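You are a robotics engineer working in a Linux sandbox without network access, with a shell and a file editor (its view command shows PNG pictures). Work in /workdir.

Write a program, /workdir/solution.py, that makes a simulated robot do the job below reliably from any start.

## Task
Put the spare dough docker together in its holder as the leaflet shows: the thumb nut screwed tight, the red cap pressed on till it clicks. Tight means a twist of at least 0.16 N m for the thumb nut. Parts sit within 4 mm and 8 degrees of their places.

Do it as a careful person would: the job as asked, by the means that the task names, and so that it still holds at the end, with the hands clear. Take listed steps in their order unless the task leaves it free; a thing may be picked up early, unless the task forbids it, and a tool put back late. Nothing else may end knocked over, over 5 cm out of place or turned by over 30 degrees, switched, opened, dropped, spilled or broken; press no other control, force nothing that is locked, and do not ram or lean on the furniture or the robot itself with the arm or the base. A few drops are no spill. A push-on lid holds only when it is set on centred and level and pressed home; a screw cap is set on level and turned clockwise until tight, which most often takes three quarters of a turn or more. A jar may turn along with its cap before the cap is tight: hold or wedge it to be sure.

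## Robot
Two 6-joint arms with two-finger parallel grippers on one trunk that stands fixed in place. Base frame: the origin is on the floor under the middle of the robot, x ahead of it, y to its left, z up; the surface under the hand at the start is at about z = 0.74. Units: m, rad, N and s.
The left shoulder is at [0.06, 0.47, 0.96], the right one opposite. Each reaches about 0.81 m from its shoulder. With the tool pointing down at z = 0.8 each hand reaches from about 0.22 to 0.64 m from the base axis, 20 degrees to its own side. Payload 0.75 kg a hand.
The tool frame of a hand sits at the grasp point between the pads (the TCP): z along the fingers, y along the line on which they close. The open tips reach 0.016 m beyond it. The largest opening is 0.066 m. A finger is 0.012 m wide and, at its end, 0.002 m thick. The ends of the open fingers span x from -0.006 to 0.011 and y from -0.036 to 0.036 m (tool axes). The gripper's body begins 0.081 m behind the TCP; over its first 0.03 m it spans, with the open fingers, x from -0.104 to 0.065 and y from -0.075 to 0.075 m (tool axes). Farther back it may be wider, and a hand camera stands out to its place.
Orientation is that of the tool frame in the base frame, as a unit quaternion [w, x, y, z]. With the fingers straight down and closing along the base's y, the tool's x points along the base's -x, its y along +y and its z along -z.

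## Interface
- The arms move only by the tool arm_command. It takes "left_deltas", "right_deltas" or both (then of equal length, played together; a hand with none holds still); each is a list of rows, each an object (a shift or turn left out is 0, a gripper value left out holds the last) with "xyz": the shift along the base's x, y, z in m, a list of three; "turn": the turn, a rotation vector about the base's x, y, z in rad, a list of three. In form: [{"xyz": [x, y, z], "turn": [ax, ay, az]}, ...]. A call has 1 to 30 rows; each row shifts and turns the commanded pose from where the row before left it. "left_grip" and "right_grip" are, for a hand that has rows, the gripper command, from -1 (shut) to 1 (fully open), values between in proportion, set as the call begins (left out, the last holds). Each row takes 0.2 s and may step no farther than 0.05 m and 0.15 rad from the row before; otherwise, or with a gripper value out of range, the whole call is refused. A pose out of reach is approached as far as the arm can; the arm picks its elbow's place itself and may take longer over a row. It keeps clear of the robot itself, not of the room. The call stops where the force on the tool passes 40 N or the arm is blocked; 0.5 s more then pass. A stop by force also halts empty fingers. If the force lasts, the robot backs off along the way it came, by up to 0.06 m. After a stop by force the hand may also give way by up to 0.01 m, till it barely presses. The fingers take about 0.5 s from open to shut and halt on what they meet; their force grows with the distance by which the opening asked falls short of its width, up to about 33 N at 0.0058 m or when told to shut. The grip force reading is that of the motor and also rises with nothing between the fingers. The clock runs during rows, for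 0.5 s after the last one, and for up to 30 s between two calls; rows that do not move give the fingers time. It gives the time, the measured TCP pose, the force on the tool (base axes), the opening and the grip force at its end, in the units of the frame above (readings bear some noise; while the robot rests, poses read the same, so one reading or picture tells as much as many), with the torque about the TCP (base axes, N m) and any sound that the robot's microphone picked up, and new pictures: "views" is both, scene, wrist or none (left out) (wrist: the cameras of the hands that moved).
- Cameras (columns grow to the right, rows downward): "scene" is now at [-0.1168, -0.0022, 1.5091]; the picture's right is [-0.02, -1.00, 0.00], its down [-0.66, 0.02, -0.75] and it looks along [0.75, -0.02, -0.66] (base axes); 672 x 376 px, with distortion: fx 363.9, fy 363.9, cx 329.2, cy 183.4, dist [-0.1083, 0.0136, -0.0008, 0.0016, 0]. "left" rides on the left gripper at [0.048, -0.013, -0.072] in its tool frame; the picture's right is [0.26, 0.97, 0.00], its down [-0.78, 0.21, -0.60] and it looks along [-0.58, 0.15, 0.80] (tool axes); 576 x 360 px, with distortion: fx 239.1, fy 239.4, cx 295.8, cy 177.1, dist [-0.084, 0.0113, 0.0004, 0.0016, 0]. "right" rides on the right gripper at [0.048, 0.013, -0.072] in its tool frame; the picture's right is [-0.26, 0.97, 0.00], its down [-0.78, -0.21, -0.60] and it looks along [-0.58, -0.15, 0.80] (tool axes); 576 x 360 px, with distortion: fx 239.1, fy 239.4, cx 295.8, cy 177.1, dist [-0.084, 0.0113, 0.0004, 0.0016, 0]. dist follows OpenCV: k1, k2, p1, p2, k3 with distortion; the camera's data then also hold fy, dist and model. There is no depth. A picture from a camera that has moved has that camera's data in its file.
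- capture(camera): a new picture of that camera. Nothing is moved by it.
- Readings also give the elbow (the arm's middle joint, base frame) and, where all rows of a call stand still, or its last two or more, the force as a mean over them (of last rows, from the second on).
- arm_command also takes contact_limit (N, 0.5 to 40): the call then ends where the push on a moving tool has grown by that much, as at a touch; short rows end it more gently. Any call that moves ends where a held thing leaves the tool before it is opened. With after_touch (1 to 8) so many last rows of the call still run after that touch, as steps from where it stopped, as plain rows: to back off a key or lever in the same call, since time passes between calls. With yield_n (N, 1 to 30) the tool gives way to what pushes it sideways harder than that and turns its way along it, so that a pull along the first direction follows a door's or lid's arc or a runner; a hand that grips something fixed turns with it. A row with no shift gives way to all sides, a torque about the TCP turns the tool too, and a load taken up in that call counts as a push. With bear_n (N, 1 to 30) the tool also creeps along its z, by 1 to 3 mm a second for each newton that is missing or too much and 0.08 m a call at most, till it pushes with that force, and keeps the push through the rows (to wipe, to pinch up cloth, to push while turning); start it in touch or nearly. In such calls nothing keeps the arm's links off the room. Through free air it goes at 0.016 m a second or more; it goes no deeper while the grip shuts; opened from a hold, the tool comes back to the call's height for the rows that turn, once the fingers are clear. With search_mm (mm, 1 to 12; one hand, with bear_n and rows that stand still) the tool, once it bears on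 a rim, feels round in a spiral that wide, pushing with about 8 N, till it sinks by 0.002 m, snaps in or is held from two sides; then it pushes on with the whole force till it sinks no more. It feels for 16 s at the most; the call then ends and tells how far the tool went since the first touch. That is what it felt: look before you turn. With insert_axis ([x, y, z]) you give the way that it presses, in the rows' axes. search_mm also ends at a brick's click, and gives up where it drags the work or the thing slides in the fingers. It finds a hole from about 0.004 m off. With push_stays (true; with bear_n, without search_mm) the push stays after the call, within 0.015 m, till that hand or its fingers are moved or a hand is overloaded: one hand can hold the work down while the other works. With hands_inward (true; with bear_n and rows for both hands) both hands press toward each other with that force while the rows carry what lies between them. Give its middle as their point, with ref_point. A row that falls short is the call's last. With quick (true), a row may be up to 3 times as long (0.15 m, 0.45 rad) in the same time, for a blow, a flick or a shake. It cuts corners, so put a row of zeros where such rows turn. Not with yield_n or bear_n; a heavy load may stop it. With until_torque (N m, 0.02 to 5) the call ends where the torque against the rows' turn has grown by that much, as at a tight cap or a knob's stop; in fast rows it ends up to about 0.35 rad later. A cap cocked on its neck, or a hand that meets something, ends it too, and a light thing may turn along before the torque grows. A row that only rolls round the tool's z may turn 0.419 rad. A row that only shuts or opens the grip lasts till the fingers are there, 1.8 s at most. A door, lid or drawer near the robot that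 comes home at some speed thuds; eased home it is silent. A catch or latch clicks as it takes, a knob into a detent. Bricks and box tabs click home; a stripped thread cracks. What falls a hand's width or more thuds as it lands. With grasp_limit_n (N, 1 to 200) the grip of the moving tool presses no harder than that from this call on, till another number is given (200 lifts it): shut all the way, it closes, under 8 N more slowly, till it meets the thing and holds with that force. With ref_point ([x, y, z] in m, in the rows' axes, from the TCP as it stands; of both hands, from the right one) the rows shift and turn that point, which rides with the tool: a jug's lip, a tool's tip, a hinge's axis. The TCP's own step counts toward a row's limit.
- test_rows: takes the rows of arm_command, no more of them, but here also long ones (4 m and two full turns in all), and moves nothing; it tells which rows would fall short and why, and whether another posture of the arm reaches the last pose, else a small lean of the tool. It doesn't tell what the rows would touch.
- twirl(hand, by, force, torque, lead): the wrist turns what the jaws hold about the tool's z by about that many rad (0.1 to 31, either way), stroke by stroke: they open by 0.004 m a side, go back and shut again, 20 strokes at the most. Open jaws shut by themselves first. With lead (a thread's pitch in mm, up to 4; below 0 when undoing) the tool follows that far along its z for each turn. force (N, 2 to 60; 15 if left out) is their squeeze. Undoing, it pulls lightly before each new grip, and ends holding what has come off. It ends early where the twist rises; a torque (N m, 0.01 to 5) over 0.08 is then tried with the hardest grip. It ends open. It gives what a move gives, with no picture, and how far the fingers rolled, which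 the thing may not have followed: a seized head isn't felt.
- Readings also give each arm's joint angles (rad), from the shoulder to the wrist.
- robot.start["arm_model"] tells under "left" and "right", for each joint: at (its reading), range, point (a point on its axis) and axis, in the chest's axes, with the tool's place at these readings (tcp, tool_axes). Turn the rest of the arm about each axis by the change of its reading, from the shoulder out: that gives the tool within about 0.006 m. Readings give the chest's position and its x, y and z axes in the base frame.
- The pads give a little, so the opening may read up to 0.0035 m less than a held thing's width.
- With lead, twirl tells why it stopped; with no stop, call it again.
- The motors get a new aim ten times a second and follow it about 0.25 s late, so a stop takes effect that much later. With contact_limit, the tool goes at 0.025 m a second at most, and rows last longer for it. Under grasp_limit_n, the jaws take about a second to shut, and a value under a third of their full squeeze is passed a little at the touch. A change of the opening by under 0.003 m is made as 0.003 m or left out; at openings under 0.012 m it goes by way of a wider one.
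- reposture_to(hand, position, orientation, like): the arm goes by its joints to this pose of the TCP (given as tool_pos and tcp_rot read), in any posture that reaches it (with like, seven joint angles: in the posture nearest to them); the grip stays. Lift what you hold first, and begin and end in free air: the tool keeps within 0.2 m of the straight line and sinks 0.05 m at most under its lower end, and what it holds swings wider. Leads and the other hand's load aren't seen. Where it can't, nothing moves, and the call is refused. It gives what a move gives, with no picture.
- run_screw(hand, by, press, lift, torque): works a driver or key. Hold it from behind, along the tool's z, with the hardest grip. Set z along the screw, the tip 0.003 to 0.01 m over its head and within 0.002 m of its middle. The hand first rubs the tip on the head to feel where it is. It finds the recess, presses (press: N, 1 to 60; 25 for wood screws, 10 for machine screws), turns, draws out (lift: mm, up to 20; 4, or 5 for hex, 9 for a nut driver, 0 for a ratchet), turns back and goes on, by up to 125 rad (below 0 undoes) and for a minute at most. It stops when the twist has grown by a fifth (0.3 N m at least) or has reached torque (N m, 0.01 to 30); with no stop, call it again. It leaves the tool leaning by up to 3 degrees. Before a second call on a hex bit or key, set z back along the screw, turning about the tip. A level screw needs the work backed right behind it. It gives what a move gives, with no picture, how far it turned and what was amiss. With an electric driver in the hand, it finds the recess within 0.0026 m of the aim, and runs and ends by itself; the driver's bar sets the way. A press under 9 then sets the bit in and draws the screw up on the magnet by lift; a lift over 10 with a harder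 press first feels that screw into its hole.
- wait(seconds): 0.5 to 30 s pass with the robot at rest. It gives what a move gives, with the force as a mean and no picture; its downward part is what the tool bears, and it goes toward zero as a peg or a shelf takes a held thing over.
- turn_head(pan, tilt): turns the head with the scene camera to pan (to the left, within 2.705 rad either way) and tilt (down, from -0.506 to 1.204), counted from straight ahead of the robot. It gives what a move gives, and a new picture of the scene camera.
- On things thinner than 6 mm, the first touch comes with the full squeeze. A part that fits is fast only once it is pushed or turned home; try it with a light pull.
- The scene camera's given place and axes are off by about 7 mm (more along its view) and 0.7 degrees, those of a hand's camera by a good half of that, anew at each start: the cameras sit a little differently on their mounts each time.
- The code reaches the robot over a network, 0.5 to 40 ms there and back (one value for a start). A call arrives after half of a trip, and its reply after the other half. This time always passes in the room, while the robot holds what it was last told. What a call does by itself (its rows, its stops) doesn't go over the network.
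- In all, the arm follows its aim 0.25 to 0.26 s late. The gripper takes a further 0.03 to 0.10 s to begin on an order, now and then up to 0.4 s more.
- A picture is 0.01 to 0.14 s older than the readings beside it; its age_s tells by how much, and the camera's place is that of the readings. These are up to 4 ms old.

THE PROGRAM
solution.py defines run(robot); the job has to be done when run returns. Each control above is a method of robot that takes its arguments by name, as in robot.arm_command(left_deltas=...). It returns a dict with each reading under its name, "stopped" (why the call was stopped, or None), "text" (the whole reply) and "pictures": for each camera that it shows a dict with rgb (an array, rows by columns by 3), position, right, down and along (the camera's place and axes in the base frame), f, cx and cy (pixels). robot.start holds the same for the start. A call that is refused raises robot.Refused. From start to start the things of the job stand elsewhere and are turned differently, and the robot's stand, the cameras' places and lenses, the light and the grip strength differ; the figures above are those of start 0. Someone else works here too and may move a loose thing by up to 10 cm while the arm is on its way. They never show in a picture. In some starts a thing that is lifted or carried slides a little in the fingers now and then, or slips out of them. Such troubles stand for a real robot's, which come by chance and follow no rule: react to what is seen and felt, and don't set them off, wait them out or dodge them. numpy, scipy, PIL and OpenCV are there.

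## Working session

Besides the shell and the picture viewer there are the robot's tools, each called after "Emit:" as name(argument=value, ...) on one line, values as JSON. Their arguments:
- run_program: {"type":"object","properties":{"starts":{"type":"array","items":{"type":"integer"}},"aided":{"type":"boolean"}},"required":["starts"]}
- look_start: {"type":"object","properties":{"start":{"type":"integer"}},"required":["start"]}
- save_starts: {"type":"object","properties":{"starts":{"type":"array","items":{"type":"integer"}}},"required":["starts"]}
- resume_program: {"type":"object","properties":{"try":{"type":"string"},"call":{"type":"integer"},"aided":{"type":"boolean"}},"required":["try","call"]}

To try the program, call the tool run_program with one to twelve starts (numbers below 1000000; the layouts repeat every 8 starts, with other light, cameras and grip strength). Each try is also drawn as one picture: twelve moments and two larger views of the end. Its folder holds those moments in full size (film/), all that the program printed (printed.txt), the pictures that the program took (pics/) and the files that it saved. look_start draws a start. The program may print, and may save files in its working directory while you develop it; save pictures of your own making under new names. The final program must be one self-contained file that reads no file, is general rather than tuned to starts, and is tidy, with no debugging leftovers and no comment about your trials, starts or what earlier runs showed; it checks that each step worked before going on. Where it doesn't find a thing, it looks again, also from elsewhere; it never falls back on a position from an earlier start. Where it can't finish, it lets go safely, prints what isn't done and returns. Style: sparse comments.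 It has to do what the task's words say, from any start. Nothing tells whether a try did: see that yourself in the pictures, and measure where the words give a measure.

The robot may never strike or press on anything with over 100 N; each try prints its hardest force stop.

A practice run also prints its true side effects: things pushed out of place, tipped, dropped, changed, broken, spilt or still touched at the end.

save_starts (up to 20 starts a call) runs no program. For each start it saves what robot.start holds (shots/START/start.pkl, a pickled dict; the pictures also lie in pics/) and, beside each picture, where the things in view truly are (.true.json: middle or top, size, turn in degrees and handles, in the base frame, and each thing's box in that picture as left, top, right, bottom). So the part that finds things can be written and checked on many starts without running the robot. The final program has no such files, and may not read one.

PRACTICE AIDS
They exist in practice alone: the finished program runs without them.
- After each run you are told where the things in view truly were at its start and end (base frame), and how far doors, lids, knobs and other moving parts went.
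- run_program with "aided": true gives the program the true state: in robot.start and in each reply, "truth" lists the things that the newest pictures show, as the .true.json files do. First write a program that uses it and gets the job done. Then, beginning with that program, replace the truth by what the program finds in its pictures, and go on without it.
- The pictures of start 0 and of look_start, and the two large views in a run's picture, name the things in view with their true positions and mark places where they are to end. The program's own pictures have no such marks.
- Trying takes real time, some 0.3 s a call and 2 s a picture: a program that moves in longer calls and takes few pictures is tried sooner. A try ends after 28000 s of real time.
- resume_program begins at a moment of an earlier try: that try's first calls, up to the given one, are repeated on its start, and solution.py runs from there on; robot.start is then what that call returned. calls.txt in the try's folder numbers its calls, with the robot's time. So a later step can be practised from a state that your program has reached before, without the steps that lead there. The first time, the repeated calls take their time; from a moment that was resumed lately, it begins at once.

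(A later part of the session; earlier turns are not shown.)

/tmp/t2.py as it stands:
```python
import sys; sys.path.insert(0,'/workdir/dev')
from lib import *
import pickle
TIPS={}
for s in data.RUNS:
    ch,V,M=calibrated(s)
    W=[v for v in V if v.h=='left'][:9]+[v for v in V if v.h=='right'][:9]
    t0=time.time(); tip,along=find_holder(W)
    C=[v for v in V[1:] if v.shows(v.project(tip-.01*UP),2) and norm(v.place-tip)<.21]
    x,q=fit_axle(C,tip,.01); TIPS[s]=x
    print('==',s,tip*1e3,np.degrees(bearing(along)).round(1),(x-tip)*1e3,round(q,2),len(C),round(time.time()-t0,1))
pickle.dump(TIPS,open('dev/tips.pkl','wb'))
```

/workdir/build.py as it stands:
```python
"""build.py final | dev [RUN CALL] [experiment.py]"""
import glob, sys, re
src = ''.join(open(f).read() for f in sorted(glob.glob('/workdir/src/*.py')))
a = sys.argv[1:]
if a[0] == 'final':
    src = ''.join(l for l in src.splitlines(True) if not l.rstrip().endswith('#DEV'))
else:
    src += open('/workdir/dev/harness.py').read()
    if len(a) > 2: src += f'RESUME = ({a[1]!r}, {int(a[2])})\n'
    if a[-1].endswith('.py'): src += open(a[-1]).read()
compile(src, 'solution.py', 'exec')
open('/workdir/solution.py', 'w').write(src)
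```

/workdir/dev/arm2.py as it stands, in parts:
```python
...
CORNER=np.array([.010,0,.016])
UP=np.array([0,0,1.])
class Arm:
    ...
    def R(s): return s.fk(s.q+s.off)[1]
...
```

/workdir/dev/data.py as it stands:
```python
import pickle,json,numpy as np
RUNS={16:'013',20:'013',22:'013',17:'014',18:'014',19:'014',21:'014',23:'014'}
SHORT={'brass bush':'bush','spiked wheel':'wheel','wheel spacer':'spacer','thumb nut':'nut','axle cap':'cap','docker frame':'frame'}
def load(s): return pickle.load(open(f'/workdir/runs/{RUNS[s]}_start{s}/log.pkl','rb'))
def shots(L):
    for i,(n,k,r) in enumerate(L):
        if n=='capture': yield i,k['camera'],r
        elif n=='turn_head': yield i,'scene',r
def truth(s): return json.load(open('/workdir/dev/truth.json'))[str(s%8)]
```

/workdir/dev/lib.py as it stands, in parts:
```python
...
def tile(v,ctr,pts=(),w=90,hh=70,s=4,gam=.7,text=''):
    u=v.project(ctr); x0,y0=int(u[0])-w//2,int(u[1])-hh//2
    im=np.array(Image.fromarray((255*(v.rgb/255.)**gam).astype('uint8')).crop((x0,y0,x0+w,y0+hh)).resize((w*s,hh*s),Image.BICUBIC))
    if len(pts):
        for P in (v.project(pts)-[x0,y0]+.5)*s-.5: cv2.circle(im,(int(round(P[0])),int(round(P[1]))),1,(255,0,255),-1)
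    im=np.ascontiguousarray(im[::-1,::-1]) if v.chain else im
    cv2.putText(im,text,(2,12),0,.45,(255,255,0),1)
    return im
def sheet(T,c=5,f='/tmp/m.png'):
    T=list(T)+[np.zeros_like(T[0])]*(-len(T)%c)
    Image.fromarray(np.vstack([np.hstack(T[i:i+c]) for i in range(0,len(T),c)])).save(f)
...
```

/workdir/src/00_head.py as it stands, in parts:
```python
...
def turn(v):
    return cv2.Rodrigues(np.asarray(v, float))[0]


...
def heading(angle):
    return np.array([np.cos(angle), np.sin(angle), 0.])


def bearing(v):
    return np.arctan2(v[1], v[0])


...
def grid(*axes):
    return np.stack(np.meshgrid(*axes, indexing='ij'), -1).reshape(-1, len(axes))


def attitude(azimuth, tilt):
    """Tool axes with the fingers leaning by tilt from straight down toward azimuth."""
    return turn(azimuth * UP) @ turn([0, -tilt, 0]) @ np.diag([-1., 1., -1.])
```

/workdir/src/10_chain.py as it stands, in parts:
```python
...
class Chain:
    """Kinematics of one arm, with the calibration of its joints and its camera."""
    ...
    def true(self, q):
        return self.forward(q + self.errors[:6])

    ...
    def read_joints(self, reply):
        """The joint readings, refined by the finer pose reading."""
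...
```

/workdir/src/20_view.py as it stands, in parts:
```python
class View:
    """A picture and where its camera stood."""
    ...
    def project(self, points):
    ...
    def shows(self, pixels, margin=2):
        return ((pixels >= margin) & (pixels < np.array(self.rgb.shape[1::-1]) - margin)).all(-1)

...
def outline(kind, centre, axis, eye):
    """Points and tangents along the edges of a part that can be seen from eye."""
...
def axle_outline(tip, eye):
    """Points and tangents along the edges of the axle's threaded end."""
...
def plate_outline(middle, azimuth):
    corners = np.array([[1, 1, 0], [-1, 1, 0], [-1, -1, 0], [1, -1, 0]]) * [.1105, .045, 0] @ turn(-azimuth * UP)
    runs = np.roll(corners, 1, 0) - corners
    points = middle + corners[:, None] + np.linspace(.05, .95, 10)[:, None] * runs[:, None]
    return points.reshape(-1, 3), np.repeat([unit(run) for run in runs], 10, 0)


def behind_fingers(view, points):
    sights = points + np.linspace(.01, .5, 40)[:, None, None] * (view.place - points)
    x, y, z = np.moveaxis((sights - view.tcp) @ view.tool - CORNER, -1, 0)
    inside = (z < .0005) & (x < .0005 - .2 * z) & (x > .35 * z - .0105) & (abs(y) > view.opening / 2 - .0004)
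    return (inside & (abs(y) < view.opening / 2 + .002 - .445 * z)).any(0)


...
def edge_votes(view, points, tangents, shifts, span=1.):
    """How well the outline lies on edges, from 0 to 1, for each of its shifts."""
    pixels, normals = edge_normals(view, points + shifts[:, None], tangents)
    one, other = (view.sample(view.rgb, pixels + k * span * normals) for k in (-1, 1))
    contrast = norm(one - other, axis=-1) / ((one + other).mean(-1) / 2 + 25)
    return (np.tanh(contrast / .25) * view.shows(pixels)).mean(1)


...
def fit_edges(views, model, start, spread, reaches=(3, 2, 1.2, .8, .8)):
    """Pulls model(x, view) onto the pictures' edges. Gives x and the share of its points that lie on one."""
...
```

```bash
cd /workdir && git init -q 2>/dev/null; printf 'runs/\nshots/\nstart*/\n*.pkl\n*.png\n' > .gitignore; cat >> src/30_survey.py <<'EOF'


def tally(views, colours, points):
    """For each colour, in how many views each point shows it."""
    counts = np.zeros((len(colours), len(points)))
    for view in views:
        pixels, masks = view.project(points), view.masks()
        shown = view.shows(pixels)
        columns, rows = pixels[shown].round().astype(int).T
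        counts[:, shown] += [masks[colour][rows, columns] for colour in colours]
    return counts


def find_holder(views):
    """The axle's top and the direction of the handle from it, or None."""
    xs, ys = np.arange(.2, .9, .002), np.arange(-.5, .5, .002)
    cells = grid(xs, ys, [PLATE_TOP])
    wood, table = tally(views, ('wood', 'table'), cells)
    plate = (wood > 1 + 1.5 * table).reshape(len(xs), -1).astype(np.uint8)
    for operation, size in ((cv2.MORPH_CLOSE, 5), (cv2.MORPH_OPEN, 15)):
        plate = cv2.morphologyEx(plate, operation, np.ones((size, size), np.uint8))
    count, labels = cv2.connectedComponents(plate)
    for label in range(1, count):
        middle, sides, angle = cv2.minAreaRect(cells[labels.ravel() == label, :2].astype(np.float32))
        if abs(max(sides) - .22) > .025 or abs(min(sides) - .09) > .02:
            continue
        along = heading(deg(angle + 90 * (sides[1] > sides[0])))
        reaches = np.linspace(-.1, .1, 40)
        red = tally(views, ('cap',), np.r_[middle, HANDLE_LEVEL] + reaches[:, None] * along)[0]
        x, _ = fit_edges(views, lambda x, _: plate_outline(np.r_[x[:2], PLATE_TOP], x[2]),
                         [*middle, bearing(along * np.sign(red @ reaches))], [.004, .004, .03])
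        return np.r_[x[:2], AXLE_TOP] - .0755 * heading(x[2]), heading(x[2])
    return None


def fit_axle(views, guess, slack):
    """The axle's top near guess, and how well it fits."""
    steps = np.arange(-slack, slack, .0006)
    shifts = grid(steps, steps, [0])
    votes = sum(edge_votes(view, *axle_outline(guess, view.place), shifts) for view in views)
    return fit_edges(views, lambda x, view: axle_outline(x, view.place), guess + shifts[votes.argmax()],
                     [.002] * 3, (2, 1.2, .8, .8))


def fit_near(views, kind, guess, slack):
    """The centre of a level part near guess, and how well it fits."""
    steps = np.arange(-slack, slack, .0008)
    shifts = grid(steps, steps, [-.0012, 0, .0012])
    votes = sum(edge_votes(view, *outline(kind, guess, UP, view.place), shifts, 1.5) for view in views)
    return fit_edges(views, lambda x, view: outline(kind, x, UP, view.place), guess + shifts[votes.argmax()],
                     [.002] * 3, (2, 1.2, .8, .8))


def fit_held(views, hold):
    """How the part really sits between the fingers, and how well that fits."""
    def model(x, view):
        return outline(hold.kind, view.tcp + view.tool @ x[:3], view.tool @ attitude(0, x[3])[2], view.place)

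    def seen(x, view, reference):
        points, tangents = model(x, view)
        return points[reference[view]], tangents[reference[view]]

    def unhidden(x):
        return {view: ~behind_fingers(view, model(x, view)[0]) for view in views}

    steps = np.arange(-.006, .0061, .0006)
    shifts, options = grid(steps, [0], steps), []
    for lean in deg(np.arange(-20, 21, 4)):
        x = np.r_[hold.centre, hold.tilt + lean]
        votes = np.mean([edge_votes(view, *seen(x, view, unhidden(x)), shifts @ view.tool.T) for view in views], 0)
        votes -= 8 * norm(shifts, axis=1) + .15 * abs(lean)
        options.append((votes.max(), x + np.r_[shifts[votes.argmax()], 0]))
    start = max(options, key=lambda option: option[0])[1]
    visible = unhidden(start)
    x, quality = fit_edges(views, lambda x, view: seen(x, view, visible), start, [.001, .00015, .001, .04], (2, 1.2, .8, .8))
    return Hold(hold.kind, x[:3], x[3]), quality
EOF
python3 /tmp/t2.py && python3 build.py dev && git add -A >/dev/null && git -c user.name=me -c user.email=me@x commit -qm "ctx4 start" && echo ok
```

```text
== 16 [538.77 -68.18 924.  ] 0.1 [-0.52 -0.06 -0.33] 0.62 7 0.8
== 20 [527.39 -73.15 924.  ] -0.6 [ 1.12 -0.73 -0.54] 0.64 6 0.8
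== 22 [539.89 -66.34 924.  ] 0.5 [ 0.73  0.86 -1.  ] 0.62 5 0.8
== 17 [530.2   27.18 924.  ] 0.0 [ 0.52  0.02 -0.44] 0.69 7 0.8
== 18 [537.66  33.13 924.  ] 0.5 [-0.27 -0.03 -0.39] 0.73 6 0.8
== 19 [528.96  38.48 924.  ] 1.1 [ 1.34  0.03 -0.97] 0.55 8 0.8
== 21 [539.28 -66.01 924.  ] 0.3 [-2.12  0.2   0.48] 0.72 8 0.8
== 23 [536.38  27.68 924.  ] -0.0 [-0.95 -0.91  0.01] 0.71 7 0.8bash: git: command not found
```

```bash
cd /workdir && rm -f .gitignore && mkdir -p bak && cp -r src bak/src_$(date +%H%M)
python3 build.py dev && wc -l solution.py
```

```text
1038 solution.py
```

Emit:
run_program(starts=[8], aided=true)

```text
start 8: the program ran to its end; ended at 200 s after 170 calls; force stops 0; side effects: none; picture: runs/015_start8/film.png
truly, at the start (base frame, m): brass bush middle [0.665, -0.129, 0.744], turned -69.0 degrees; spiked wheel middle [0.421, 0.05, 0.745], turned -72.0 degrees; wheel spacer middle [0.48, -0.126, 0.744], turned -65.0 degrees; spiked wheel middle [0.421, 0.158, 0.745], turned -59.0 degrees; wheel spacer middle [0.548, -0.141, 0.744], turned -106.0 degrees; spiked wheel middle [0.475, 0.254, 0.745], turned -92.0 degrees; wheel spacer middle [0.518, -0.361, 0.744], turned -82.0 degrees; spiked wheel middle [0.525, 0.021, 0.745], turned -48.0 degrees; wheel spacer middle [0.535, -0.207, 0.744], turned -79.0 degrees; spiked wheel middle [0.563, 0.134, 0.745], turned -75.0 degrees; wheel spacer middle [0.59, -0.275, 0.744], turned -83.0 degrees; spiked wheel middle [0.6, 0.237, 0.745], turned -36.0 degrees; brass bush middle [0.607, -0.228, 0.744], turned -76.0 degrees; thumb nut middle [0.356, -0.3, 0.746], turned -129.0 degrees; axle cap middle [0.547, -0.299, 0.748], turned -114.0 degrees; docker frame middle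 [0.626, -0.07, 0.838], turned -90.0 degrees
truly, at the end (base frame, m): brass bush middle [0.665, -0.129, 0.744], turned -69.0 degrees; spiked wheel middle [0.322, 0.048, 0.745], turned -82.0 degrees; wheel spacer middle [0.534, -0.069, 0.799], turned -61.0 degrees; spiked wheel middle [0.534, -0.069, 0.79], turned -61.0 degrees; wheel spacer middle [0.548, -0.141, 0.744], turned -106.0 degrees; wheel spacer middle [0.518, -0.361, 0.744], turned -82.0 degrees; spiked wheel middle [0.525, 0.021, 0.745], turned -48.0 degrees; wheel spacer middle [0.535, -0.207, 0.744], turned -79.0 degrees; spiked wheel middle [0.563, 0.134, 0.745], turned -75.0 degrees; wheel spacer middle [0.59, -0.275, 0.744], turned -83.0 degrees; spiked wheel middle [0.6, 0.237, 0.745], turned -36.0 degrees; brass bush middle [0.534, -0.069, 0.78], turned -45.0 degrees; thumb nut middle [0.356, -0.3, 0.746], turned -129.0 degrees; axle cap middle [0.547, -0.299, 0.748], turned -114.0 degrees; docker frame middle [0.625, -0.071, 0.838], turned -91.0 degrees; dough docker leaflet middle [0.8, 0.22, 0.873], turned -93.0 degrees
 F[5.2 1.  0.5] w32.7
    enter #107 [ 1.1 -1.7 -1.2] e[ 2  0  2  0  0 -1] F[-6.  -1.1  5.2] w32.7
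    enter #108 [ 2.9 -2.1 -1.2] e[  1   3 -10   0   7   0] F[-9.7 -0.6  6.6] w32.7
    enter #109 [  1.9  -1.7 -15.1] e[ 0 11  3 -1  6  0] F[-5.2  0.1 -0.3] w32.7
    lower #110 [ 0.4 -0.1 94.6] e[ 0 -2  4  3 -3 -4] F[ 5.  -0.7  3.1] w32.7
    lower #111 [ 0.9 -0.4 64.4] e[ 0  6 -4  6  1 -9] F[3.5 0.6 3.3] w32.7
    lower #112 [ 1.  -0.8 34.7] e[ 1  7 -7 -2  5  6] F[ 0.6 -0.5  4.1] w32.7
    lower #113 [ 1.2 -0.9  6.9] e[ 2  3  2 -4  6  2] F[-2.6  0.5  3.7] w32.7
    lower #114 [ 1.5 -0.9  2.6] e[ 2  4  8 -4  8  7] F[-5.1 -0.4  3.2] w32.7
  seated #119 [-1.   1.4  0.8] q 0.76 T[-4.3 -0.5  0.5] yaw -63.0 tilt 1 | frame T[-5.4 -1.6  0. ] yaw -91.0 tilt 1
== 2 spacer call 120 t 145
  lying #126 right [ 483.5 -123.5  744.8] d[-0.4  0.9  0.3] ph 0.0 q 0.85 yaw -0 clr 4 T[-3.5 -2.5 -0.8] yaw -65.0 tilt 0
    sink #128 [-0.5  0.6  0.3] e[ 0  3  5 -7  4  5] F[-1.3 -0.6  1.6] w34.7
    shut (trim [ 0.4 -0.2]) #130 [-0.3  0.4  0.5] e[  1  19   6  16   0 -12] F[ 0.9 -0.3 -0.1] w20.5
  sight #137 tip [537.4 -66.5 924.3] d[-0.7  1.4  0.6] q 0.82 hold [ 5.7 -0.  13.9] 47.6 d[ 0.1 -0.   0.6] -0.3 q 0.90 T[-3.1 -1.5 -0.7] yaw -62.0 tilt 0
    above (trim [0.5 1.3]) #152 [-0.2 -1.3  7.4] e[  0  21   6 -12   0  10] F[ 0.7  0.1 -0.2] w20.5
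    enter #153 [-0.9 -1.5 -9.5] e[ 0 10  6 -5  0  7] F[-2.9 -0.5  0.9] w20.5
    lower #154 [-0.5 -0.4 85.4] e[ -1   9  -5  10  12 -15] F[ 1.4 -0.4  2. ] w20.5
    lower #155 [-1.7 -1.4 53.6] e[-2  3  5 -3  3  2] F[ 3.  -1.1  2.3] w20.5
    lower #156 [-1.2 -1.2 20.6] e[ -4   7   0  62   5 -63] F[ 1.2 -1.   2.3] w20.5
    lower #157 [-0.7 -0.5 -0.8] e[ -1   4  16  65   6 -68] F[-3.8  0.2  2.3] w20.5
  seated #162 [-0.7  0.6  0.5] q 0.86 T[-4.9 -1.9  0. ] yaw -61.0 tilt 0 | frame T[-5.4 -2.6  0. ] yaw -91.0 tilt 0
== 3 wheel call 163 t 194
  lying #169 left [420.   56.5 743.6] d[-4.9  5.2 -1.4] ph -2.8 q 0.14 yaw -8 clr 4 T[-98.   -8.5   1.4] yaw -82.0 tilt 0
Traceback (most recent call last):
  File "solution.py", line 1033, in run
    try: (EXPERIMENT or Job.work)(job)
         ~~~~~~~~~~~~~~~~~~~~~~~~^^^^^
  File "solution.py", line 968, in work
    self.mount(kind)
    ~~~~~~~~~~^^^^^^
  File "solution.py", line 955, in mount
    self.fetch(kind)
    ~~~~~~~~~~^^^^^^
  File "solution.py", line 867, in fetch
    raise Setback(f'the {kind} is not where it was')
<run_path>.Setback: the wheel is not where it was
calls 169 clock 199.9 real 223
```

```bash
cd /workdir && head -c 4500 runs/015_start8/printed.txt
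```

```text
stock [2, 6, 5, 1, 1] tip [539.4 -68.4 924. ] 0.0
  cal [ 0.9  0.2 -0.1 -3.  -0.5 -1.5 -0.3 -0.2 -0.1] [ 8.  -1.5 -7. ]
  cal [ 0.3  0.1 -0.2 -0.3 -1.   4.2  0.3 -0.1 -0. ] [-6.2  3.1 10. ]
== 0 bush call 35 t 34
  lying #41 right [ 611.1 -226.4  744.5] d[-0.7  0.3 -0. ] ph 0.0 q 0.80 yaw -15 clr 3 T[-4.1 -1.6 -0.5] yaw -76.0 tilt 0
    sink #44 [-0.   0.6 -0.1] e[ 2  4  7  7 -3 -2] F[-1.7  0.   3.1] w29.0
    shut (trim [-0.7 -0.7]) #46 [0.5 0.4 0.5] e[ 0 21  3  7  0 -3] F[ 2.8  0.3 -0.1] w14.7
   REFUSED 47 reposture_to it found no way there; nothing moved
  sight #53 tip [538.3 -68.5 923.8] d[-0.9  0.7 -0.2] q 0.81 hold [ 6.7 -0.  13.2] 47.5 d[-0.4 -0.   0.3] -0.2 q 0.88 T[-2.9 -1.  -0. ] yaw -42.0 tilt 0
    above (trim [-0.3 -0.4]) #62 [0.6 0.4 8.1] e[ 3 21  5  4  9 -5] F[ 1.   0.3 -1. ] w14.7
    enter #63 [-0.2 -0.7 -8.8] e[  0   9   3 -11   7   9] F[-3.4  0.1  0. ] w14.7
    lower #64 [ -1.5  -1.  103.3] e[-2  8  3  6  3 -8] F[ 1.3 -0.2  1.3] w14.7
    lower #65 [-1.7 -0.  69.6] e[  0   7   3   8   3 -13] F[ 0.3 -0.3  1.9] w14.7
    lower #66 [-1.6  0.3 35.7] e[  0   9  -2  26  10 -28] F[-0.3 -0.7  1.5] w14.7
    lower #67 [0.5 1.6 5. ] e[  3   7   9 -26  12  26] F[-2.9  0.2  3. ] w14.7
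    lower #68 [ 0.5  0.8 -0.8] e[  1   7   9  34  12 -36] F[-2.7  0.8  1.6] w14.7
  seated #73 [-0.2  0.6  0.8] q 0.78 T[-3.4 -1.6  0. ] yaw -44.0 tilt 0 | frame T[-4.4 -1.6  0. ] yaw -90.0 tilt 0
== 1 wheel call 74 t 90
  lying #80 left [425.2 158.9 744. ] d[ 1.2 -0.8 -1. ] ph 0.7 q 0.73 yaw -3 clr 4 T[-4.2 -0.9  1. ] yaw -59.0 tilt 0
    sink #88 [1.8 0.9 2.6] e[ 0 -1  5  5  2 -3] F[-2.4 -0.2  5.4] w44.2
    sink #89 [1.9 0.9 2.6] e[ 0 -3  6  0  0  0] F[-2.1 -0.6  6.7] w44.2
    sink #90 [2.  0.8 2.3] e[ 0 -4  5  0  2  0] F[-2.6 -1.3  6.3] w43.9
    sink #91 [2.3 0.8 2.2] e[ 0 -6  4  0  2  1] F[-4.3 -1.   8.6] w43.9
    shut (trim [-0.8 -0.6]) #93 [2.4 0.8 3.2] e[ 0 14  5 -4  7  4] F[-0.2 -1.1  0. ] w32.9
  sight #100 tip [538.9 -67.1 923.7] d[-0.7  1.4 -0.2] q 0.90 hold [ 9.7 -0.2 19.9] 46.7 d[ 4.5 -0.2 -1.2] -1.1 q 0.57 T[-5.   0.5  1. ] yaw -65.0 tilt 4
    above (trim [-0.3  0.3]) #106 [ 0.4 -0.3  2.9] e[ 3 23 10  0 -3  0] F[5.2 1.  0.5] w32.7
    enter #107 [ 1.1 -1.7 -1.2] e[ 2  0  2  0  0 -1] F[-6.  -1.1  5.2] w32.7
    enter #108 [ 2.9 -2.1 -1.2] e[  1   3 -10   0   7   0] F[-9.7 -0.6  6.6] w32.7
    enter #109 [  1.9  -1.7 -15.1] e[ 0 11  3 -1  6  0] F[-5.2  0.1 -0.3] w32.7
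    lower #110 [ 0.4 -0.1 94.6] e[ 0 -2  4  3 -3 -4] F[ 5.  -0.7  3.1] w32.7
    lower #111 [ 0.9 -0.4 64.4] e[ 0  6 -4  6  1 -9] F[3.5 0.6 3.3] w32.7
    lower #112 [ 1.  -0.8 34.7] e[ 1  7 -7 -2  5  6] F[ 0.6 -0.5  4.1] w32.7
    lower #113 [ 1.2 -0.9  6.9] e[ 2  3  2 -4  6  2] F[-2.6  0.5  3.7] w32.7
    lower #114 [ 1.5 -0.9  2.6] e[ 2  4  8 -4  8  7] F[-5.1 -0.4  3.2] w32.7
  seated #119 [-1.   1.4  0.8] q 0.76 T[-4.3 -0.5  0.5] yaw -63.0 tilt 1 | frame T[-5.4 -1.6  0. ] yaw -91.0 tilt 1
== 2 spacer call 120 t 145
  lying #126 right [ 483.5 -123.5  744.8] d[-0.4  0.9  0.3] ph 0.0 q 0.85 yaw -0 clr 4 T[-3.5 -2.5 -0.8] yaw -65.0 tilt 0
    sink #128 [-0.5  0.6  0.3] e[ 0  3  5 -7  4  5] F[-1.3 -0.6  1.6] w34.7
    shut (trim [ 0.4 -0.2]) #130 [-0.3  0.4  0.5] e[  1  19   6  16   0 -12] F[ 0.9 -0.3 -0.1] w20.5
  sight #137 tip [537.4 -66.5 924.3] d[-0.7  1.4  0.6] q 0.82 hold [ 5.7 -0.  13.9] 47.6 d[ 0.1 -0.   0.6] -0.3 q 0.90 T[-3.1 -1.5 -0.7] yaw -62.0 tilt 0
    above (trim [0.5 1.3]) #152 [-0.2 -1.3  7.4] e[  0  21   6 -12   0  10] F[ 0.7  0.1 -0.2] w20.5
    enter #153 [-0.9 -1.5 -9.5] e[ 0 10  6 -5  0  7] F[-2.9 -0.5  0.9] w20.5
    lower #154 [-0.5 -0.4 85.4] e[ -1   9  -5  10  12 -15] F[ 1.4 -0.4  2. ] w20.5
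    lower #155 [-1.7 -1.4 53.6] e[-2  3  5 -3  3  2] F[ 3.  -1.1  2.3] w20.5
    lower #156 [-1.2 -1.2 20.6] e[ -4   7   0  62   5 -63] F[ 1.2 -1.   2.3] w20.5
    lower #157 [-0.7 -0.5 -0.8] e[ -1   4  16  65   6 -68] F[-3.8  0.2  2.3] w20.5
  seated #162 [-0.7  0.6  0.5] q 0.86 T[-4.9 -1.9  0. ] yaw -61.0 tilt 0 | frame T[-5.4 -2.6  0. ] yaw -91.0 tilt 0
== 3 wheel call 163 t 194
  lying #169 left [420.   56.5 743.6] d[-4.9  5.2 -1.4] ph -2.8 q 0.14 yaw -8 clr 4 T[-98.   -8.5   1.4] yaw -82.0 tilt 0
Traceback (most recent call last):
  File "solution.py", line 1033, in run
    try: (EXPERIMENT or Job.work)(job)
         ~~~~~~~~~~~~~~~~~~~~~~~~^^^^^
  File "solution.py", line 968, in work
    self.mount(kind)
    ~~~~~~~~~~^^^^^^
  File "solution.py", line 955, in mount
    self.fetch(kind)
    ~~~~~~~~~~^^^^^^
  File "solution.py
```

View /workdir/runs/015_start8/film.png

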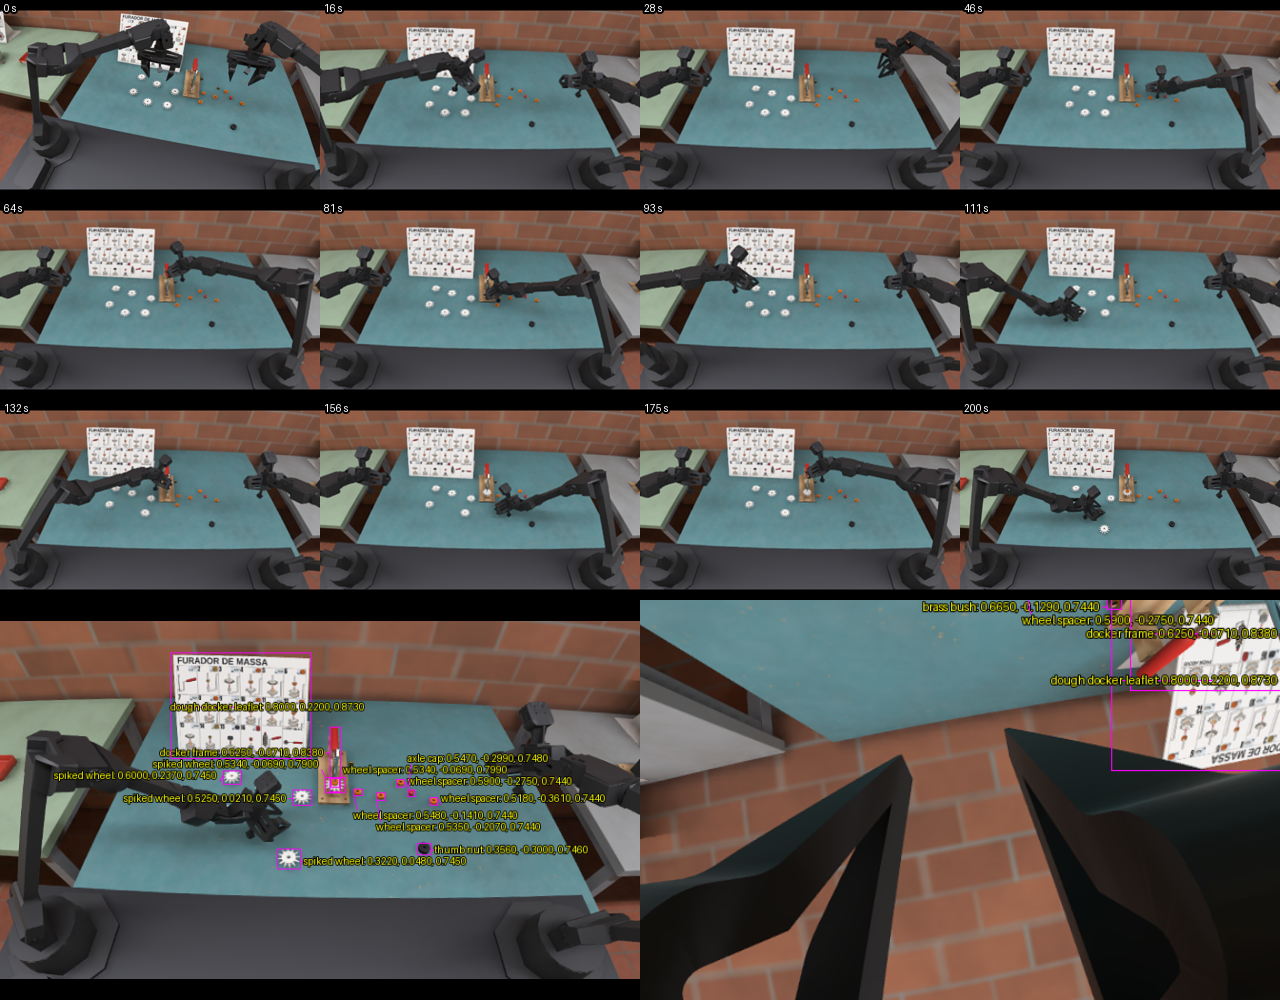

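```bash
cd /workdir && cat > dev/rec.py <<'EOF'
from lib import *
import pickle
def load(run):
    D=pickle.load(open(glob.glob(f'/workdir/runs/{run}*/dev.pkl')[0],'rb'))
    ch={h:Chain(D['start'],h) for h in ('left','right')}
    if D['cps']:
        for h,a in zip(ch,next(iter(D['cps'].values()))['arms']): ch[h].errors[:]=a[0]
    def mk(d):
        v=View.__new__(View); v.__dict__.update(d); v.chain=ch.get(d['side']); return v
    D['ch']=ch; D['mk']=mk
    D['rec']=[(r[0],[mk(d) for d in r[1]])+tuple(r[2:]) for r in D['rec']]
    return D
def held_tiles(r,**k):
    _,V,tip,q,hold,fit=r[:6]; hold=Hold(*hold); T=[]
    for v in V:
        c=v.tcp+v.tool@hold.centre
        p=outline(hold.kind,c,v.tool@attitude(0,hold.tilt)[2],v.place)[0]
        p=np.vstack([p[~behind_fingers(v,p)],axle_outline(tip,v.place)[0]])
        T.append(tile(v,c-.012*UP,p,text=f'{hold.kind} {fit:.2f} ax {q:.2f}',**{**dict(w=150,hh=150,s=3),**k}))
    return T
EOF
cat > /tmp/a.py <<'EOF'
import sys; sys.path.insert(0,'/workdir/dev')
from rec import *
D=load('015'); T=[]
for r in D['rec']:
    if r[0]=='sight': T+=held_tiles(r)
sheet(T,3)
EOF
python3 /tmp/a.py
```

```text
(no output)
```

View /tmp/m.png

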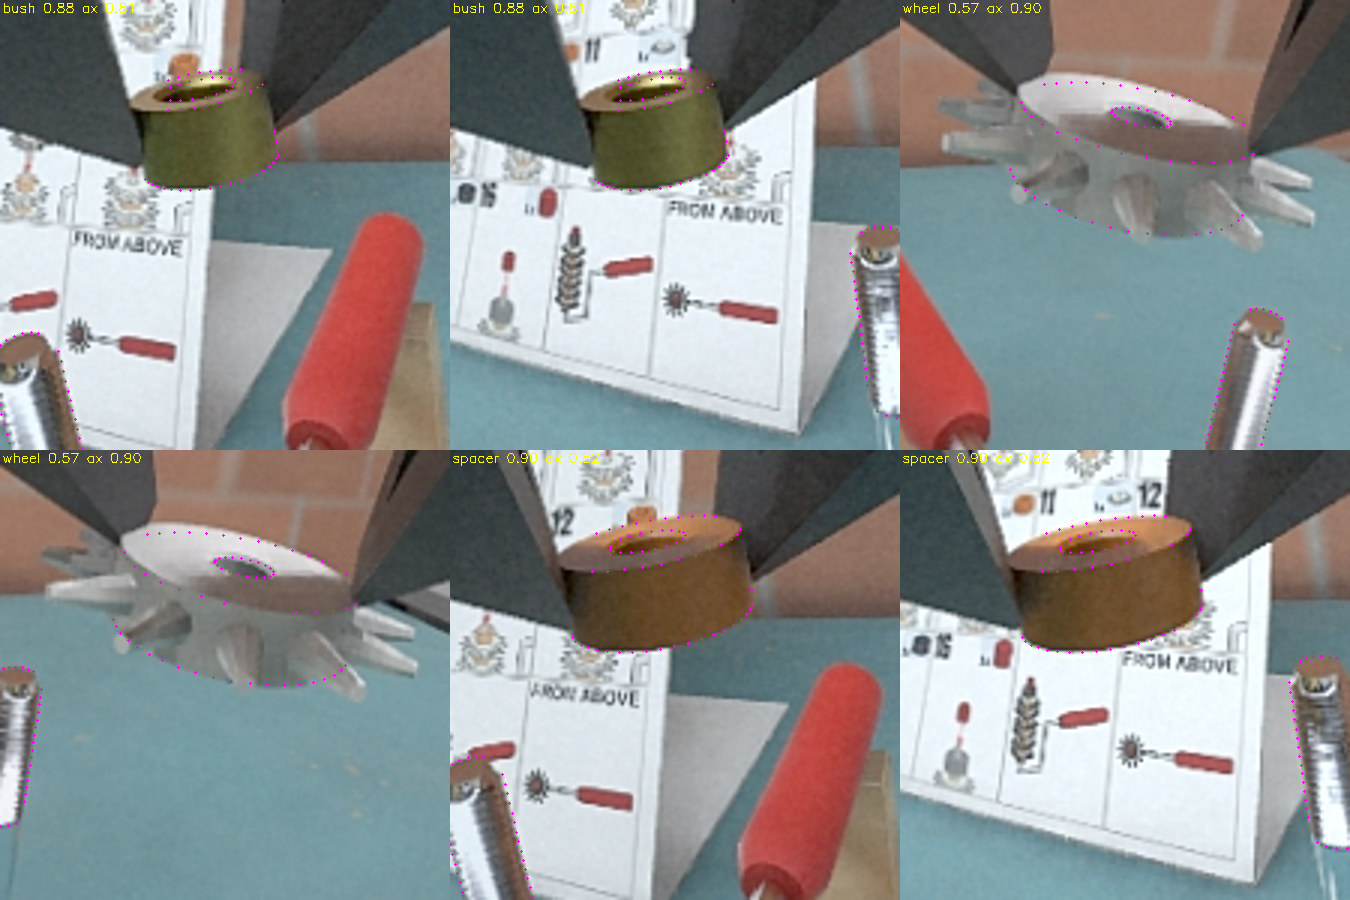

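```bash
cd /workdir && cat > /tmp/b.py <<'EOF'
import sys; sys.path.insert(0,'/workdir/dev')
from rec import *
D=load(sys.argv[1]); a,b=int(sys.argv[2]),int(sys.argv[3]); h=sys.argv[4]; c=D['ch'][h]
np.set_printoptions(precision=1)
q0=None
for i in range(a,b+1):
    n,k,r=D['log'][i-1]; q=c.read_joints(r); p,R,J=c.true(q); p=p+R@CORNER
    if q0 is None: q0,p0=q,p; B=turn(-bearing(p-c.shoulder)*UP)
    rows=k.get(h+'_deltas',[]); d=sum((np.r_[x.get('xyz',[0,0,0]),x.get('turn',[0,0,0])] for x in rows),np.zeros(6))
    print(i,n[:4],len(rows),'cmd',np.linalg.lstsq(J,d,rcond=None)[0]*1e3,'q',(q-q0)*1e3,'p',B@(p-p0)*1e3)
EOF
python3 /tmp/b.py 015 138 153 right; python3 /tmp/b.py 015 101 109 left
```

```text
138 arm_ 3 cmd [-43.   12.6  25.2   6.3 -25.   -6.5] q [0. 0. 0. 0. 0. 0.] p [0. 0. 0.]
139 arm_ 2 cmd [  2.1 -16.9   1.8  -2.5 -19.9   0.4] q [ -0.2  -0.1   1.3  -4.1 -18.2   3.9] p [ 2.4 -0.4  2.3]
140 arm_ 2 cmd [ 3.4 -0.   1.1 -4.6  2.3  4.3] q [  0.6   0.2   1.9 -10.2 -20.9  11.7] p [ 2.6 -0.3  2.3]
141 arm_ 2 cmd [ 0.5  0.4  0.7 -5.9 -2.9  7.7] q [  3.4  -0.6   3.4 -16.1 -21.1  17.9] p [2.3 1.  2.1]
142 arm_ 2 cmd [-4.3 -1.   1.7 -6.3 -0.2  6.5] q [  3.3  -0.2   3.9 -16.1 -17.9  18.9] p [1.7 0.9 1.2]
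143 arm_ 2 cmd [-0.7  0.3  0.5  0.1 -6.1  0.9] q [  1.6  -0.3   3.7  -1.9 -18.1   5.1] p [1.7 0.9 1.4]
144 arm_ 2 cmd [ -0.8  -0.2  -0.2  14.   -1.5 -13.6] q [  0.6  -0.4   3.6   0.2 -18.1   2.1] p [1.8 0.4 1.5]
145 arm_ 2 cmd [ 2.4  0.1 -0.5  2.5 -1.7 -3.4] q [  0.5  -0.6   3.4   1.9 -28.1   1.8] p [3.3 0.5 3.3]
146 arm_ 2 cmd [-0.1  0.  -0.4  2.3 14.4 -1.1] q [ 0.5 -0.5  3.2  5.1 -9.5 -2. ] p [0.6 0.7 0.4]
147 arm_ 2 cmd [ -3.3  -0.2   0.3   7.1 -10.   -7.9] q [  0.7  -0.7   3.2   5.  -18.2  -3. ] p [1.9 0.8 1.9]
148 arm_ 2 cmd [-0.5 -0.  -0.1 -4.4  7.8  3.4] q [ -0.3  -0.3   1.7   1.9 -12.1   4. ] p [ 1.4 -0.   1.3]
149 arm_ 2 cmd [ 3.   0.1 -1.2 -3.2 -5.2  7.1] q [ -0.3  -0.4   1.5   5.1 -12.1  -1.9] p [1.5 0.2 1.5]
150 arm_ 2 cmd [ 0.   0.1 -0.5  3.2 -1.5 -6. ] q [ -0.3  -0.6   1.3   6.9 -12.4  -3.1] p [1.5 0.3 1.7]
151 arm_ 2 cmd [-0.  -0.5  0.1  1.7 -1.7 -1. ] q [ -0.1  -0.9   1.2  -0.  -23.2   1.9] p [ 3.2 -0.1  3.6]
152 arm_ 2 cmd [ 0.2  0.1 -0.4 -5.9 14.4  4. ] q [ -0.3  -0.9   1.3 -12.1 -14.3  11.9] p [ 1.8 -1.1  2.2]
153 arm_ 5 cmd [ -0.4  40.3  -3.2 -12.   -0.5  10.1] q [ -0.2  26.4   1.7 -17.  -16.2  19. ] p [  1.   -1.3 -14.7]
101 arm_ 3 cmd [-41.8  -5.7  28.7  -6.7  -3.2   0.6] q [0. 0. 0. 0. 0. 0.] p [0. 0. 0.]
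102 arm_ 2 cmd [  4.6  22.8 -10.4   4.4  -3.    1.3] q [ 4.8 -0.6  1.6 -0.  -0.2 -0. ] p [-0.2 -3.4 -0.3]
103 arm_ 2 cmd [-2.4 -0.2  1.1 -0.2 -3.5  0.1] q [ 4.6 -0.4  1.8  4.7 -6.9 -0.2] p [ 0.8 -4.   0.5]
104 arm_ 2 cmd [-3.6  0.2  0.   5.6  7.4 -0.9] q [  4.8  -0.6  13.7   4.9 -14.1   5.1] p [-0.2 -4.2 -3.6]
105 arm_ 2 cmd [ -0.9   0.4  11.   -0.7 -17.5   6.3] q [  4.2  -1.2  15.5   4.8 -23.1   8. ] p [ 0.9 -3.8 -2.7]
106 arm_ 2 cmd [ 0.7 -0.2  0.9  0.1  2.4  2.9] q [  4.   -1.   19.5   4.7 -28.    8. ] p [ 0.9 -3.6 -3.8]
107 arm_ 5 cmd [ 2.8 34.  -0.5  0.5 -2.7 -0.1] q [  6.    7.4  15.8   4.7 -29.9   6.9] p [ 1.7 -5.  -7.9]
108 arm_ 2 cmd [ 1.9  5.6 -3.9 -0.2 -1.7 -1. ] q [  6.5  16.3  -0.1   4.7 -24.9   6.8] p [ 3.4 -5.4 -7.9]
109 arm_ 2 cmd [  0.5  13.3 -16.4   0.4   5.2  -0.6] q [  6.1  36.4  -2.8   3.8 -21.    7. ] p [  2.6  -5.  -21.8]
```

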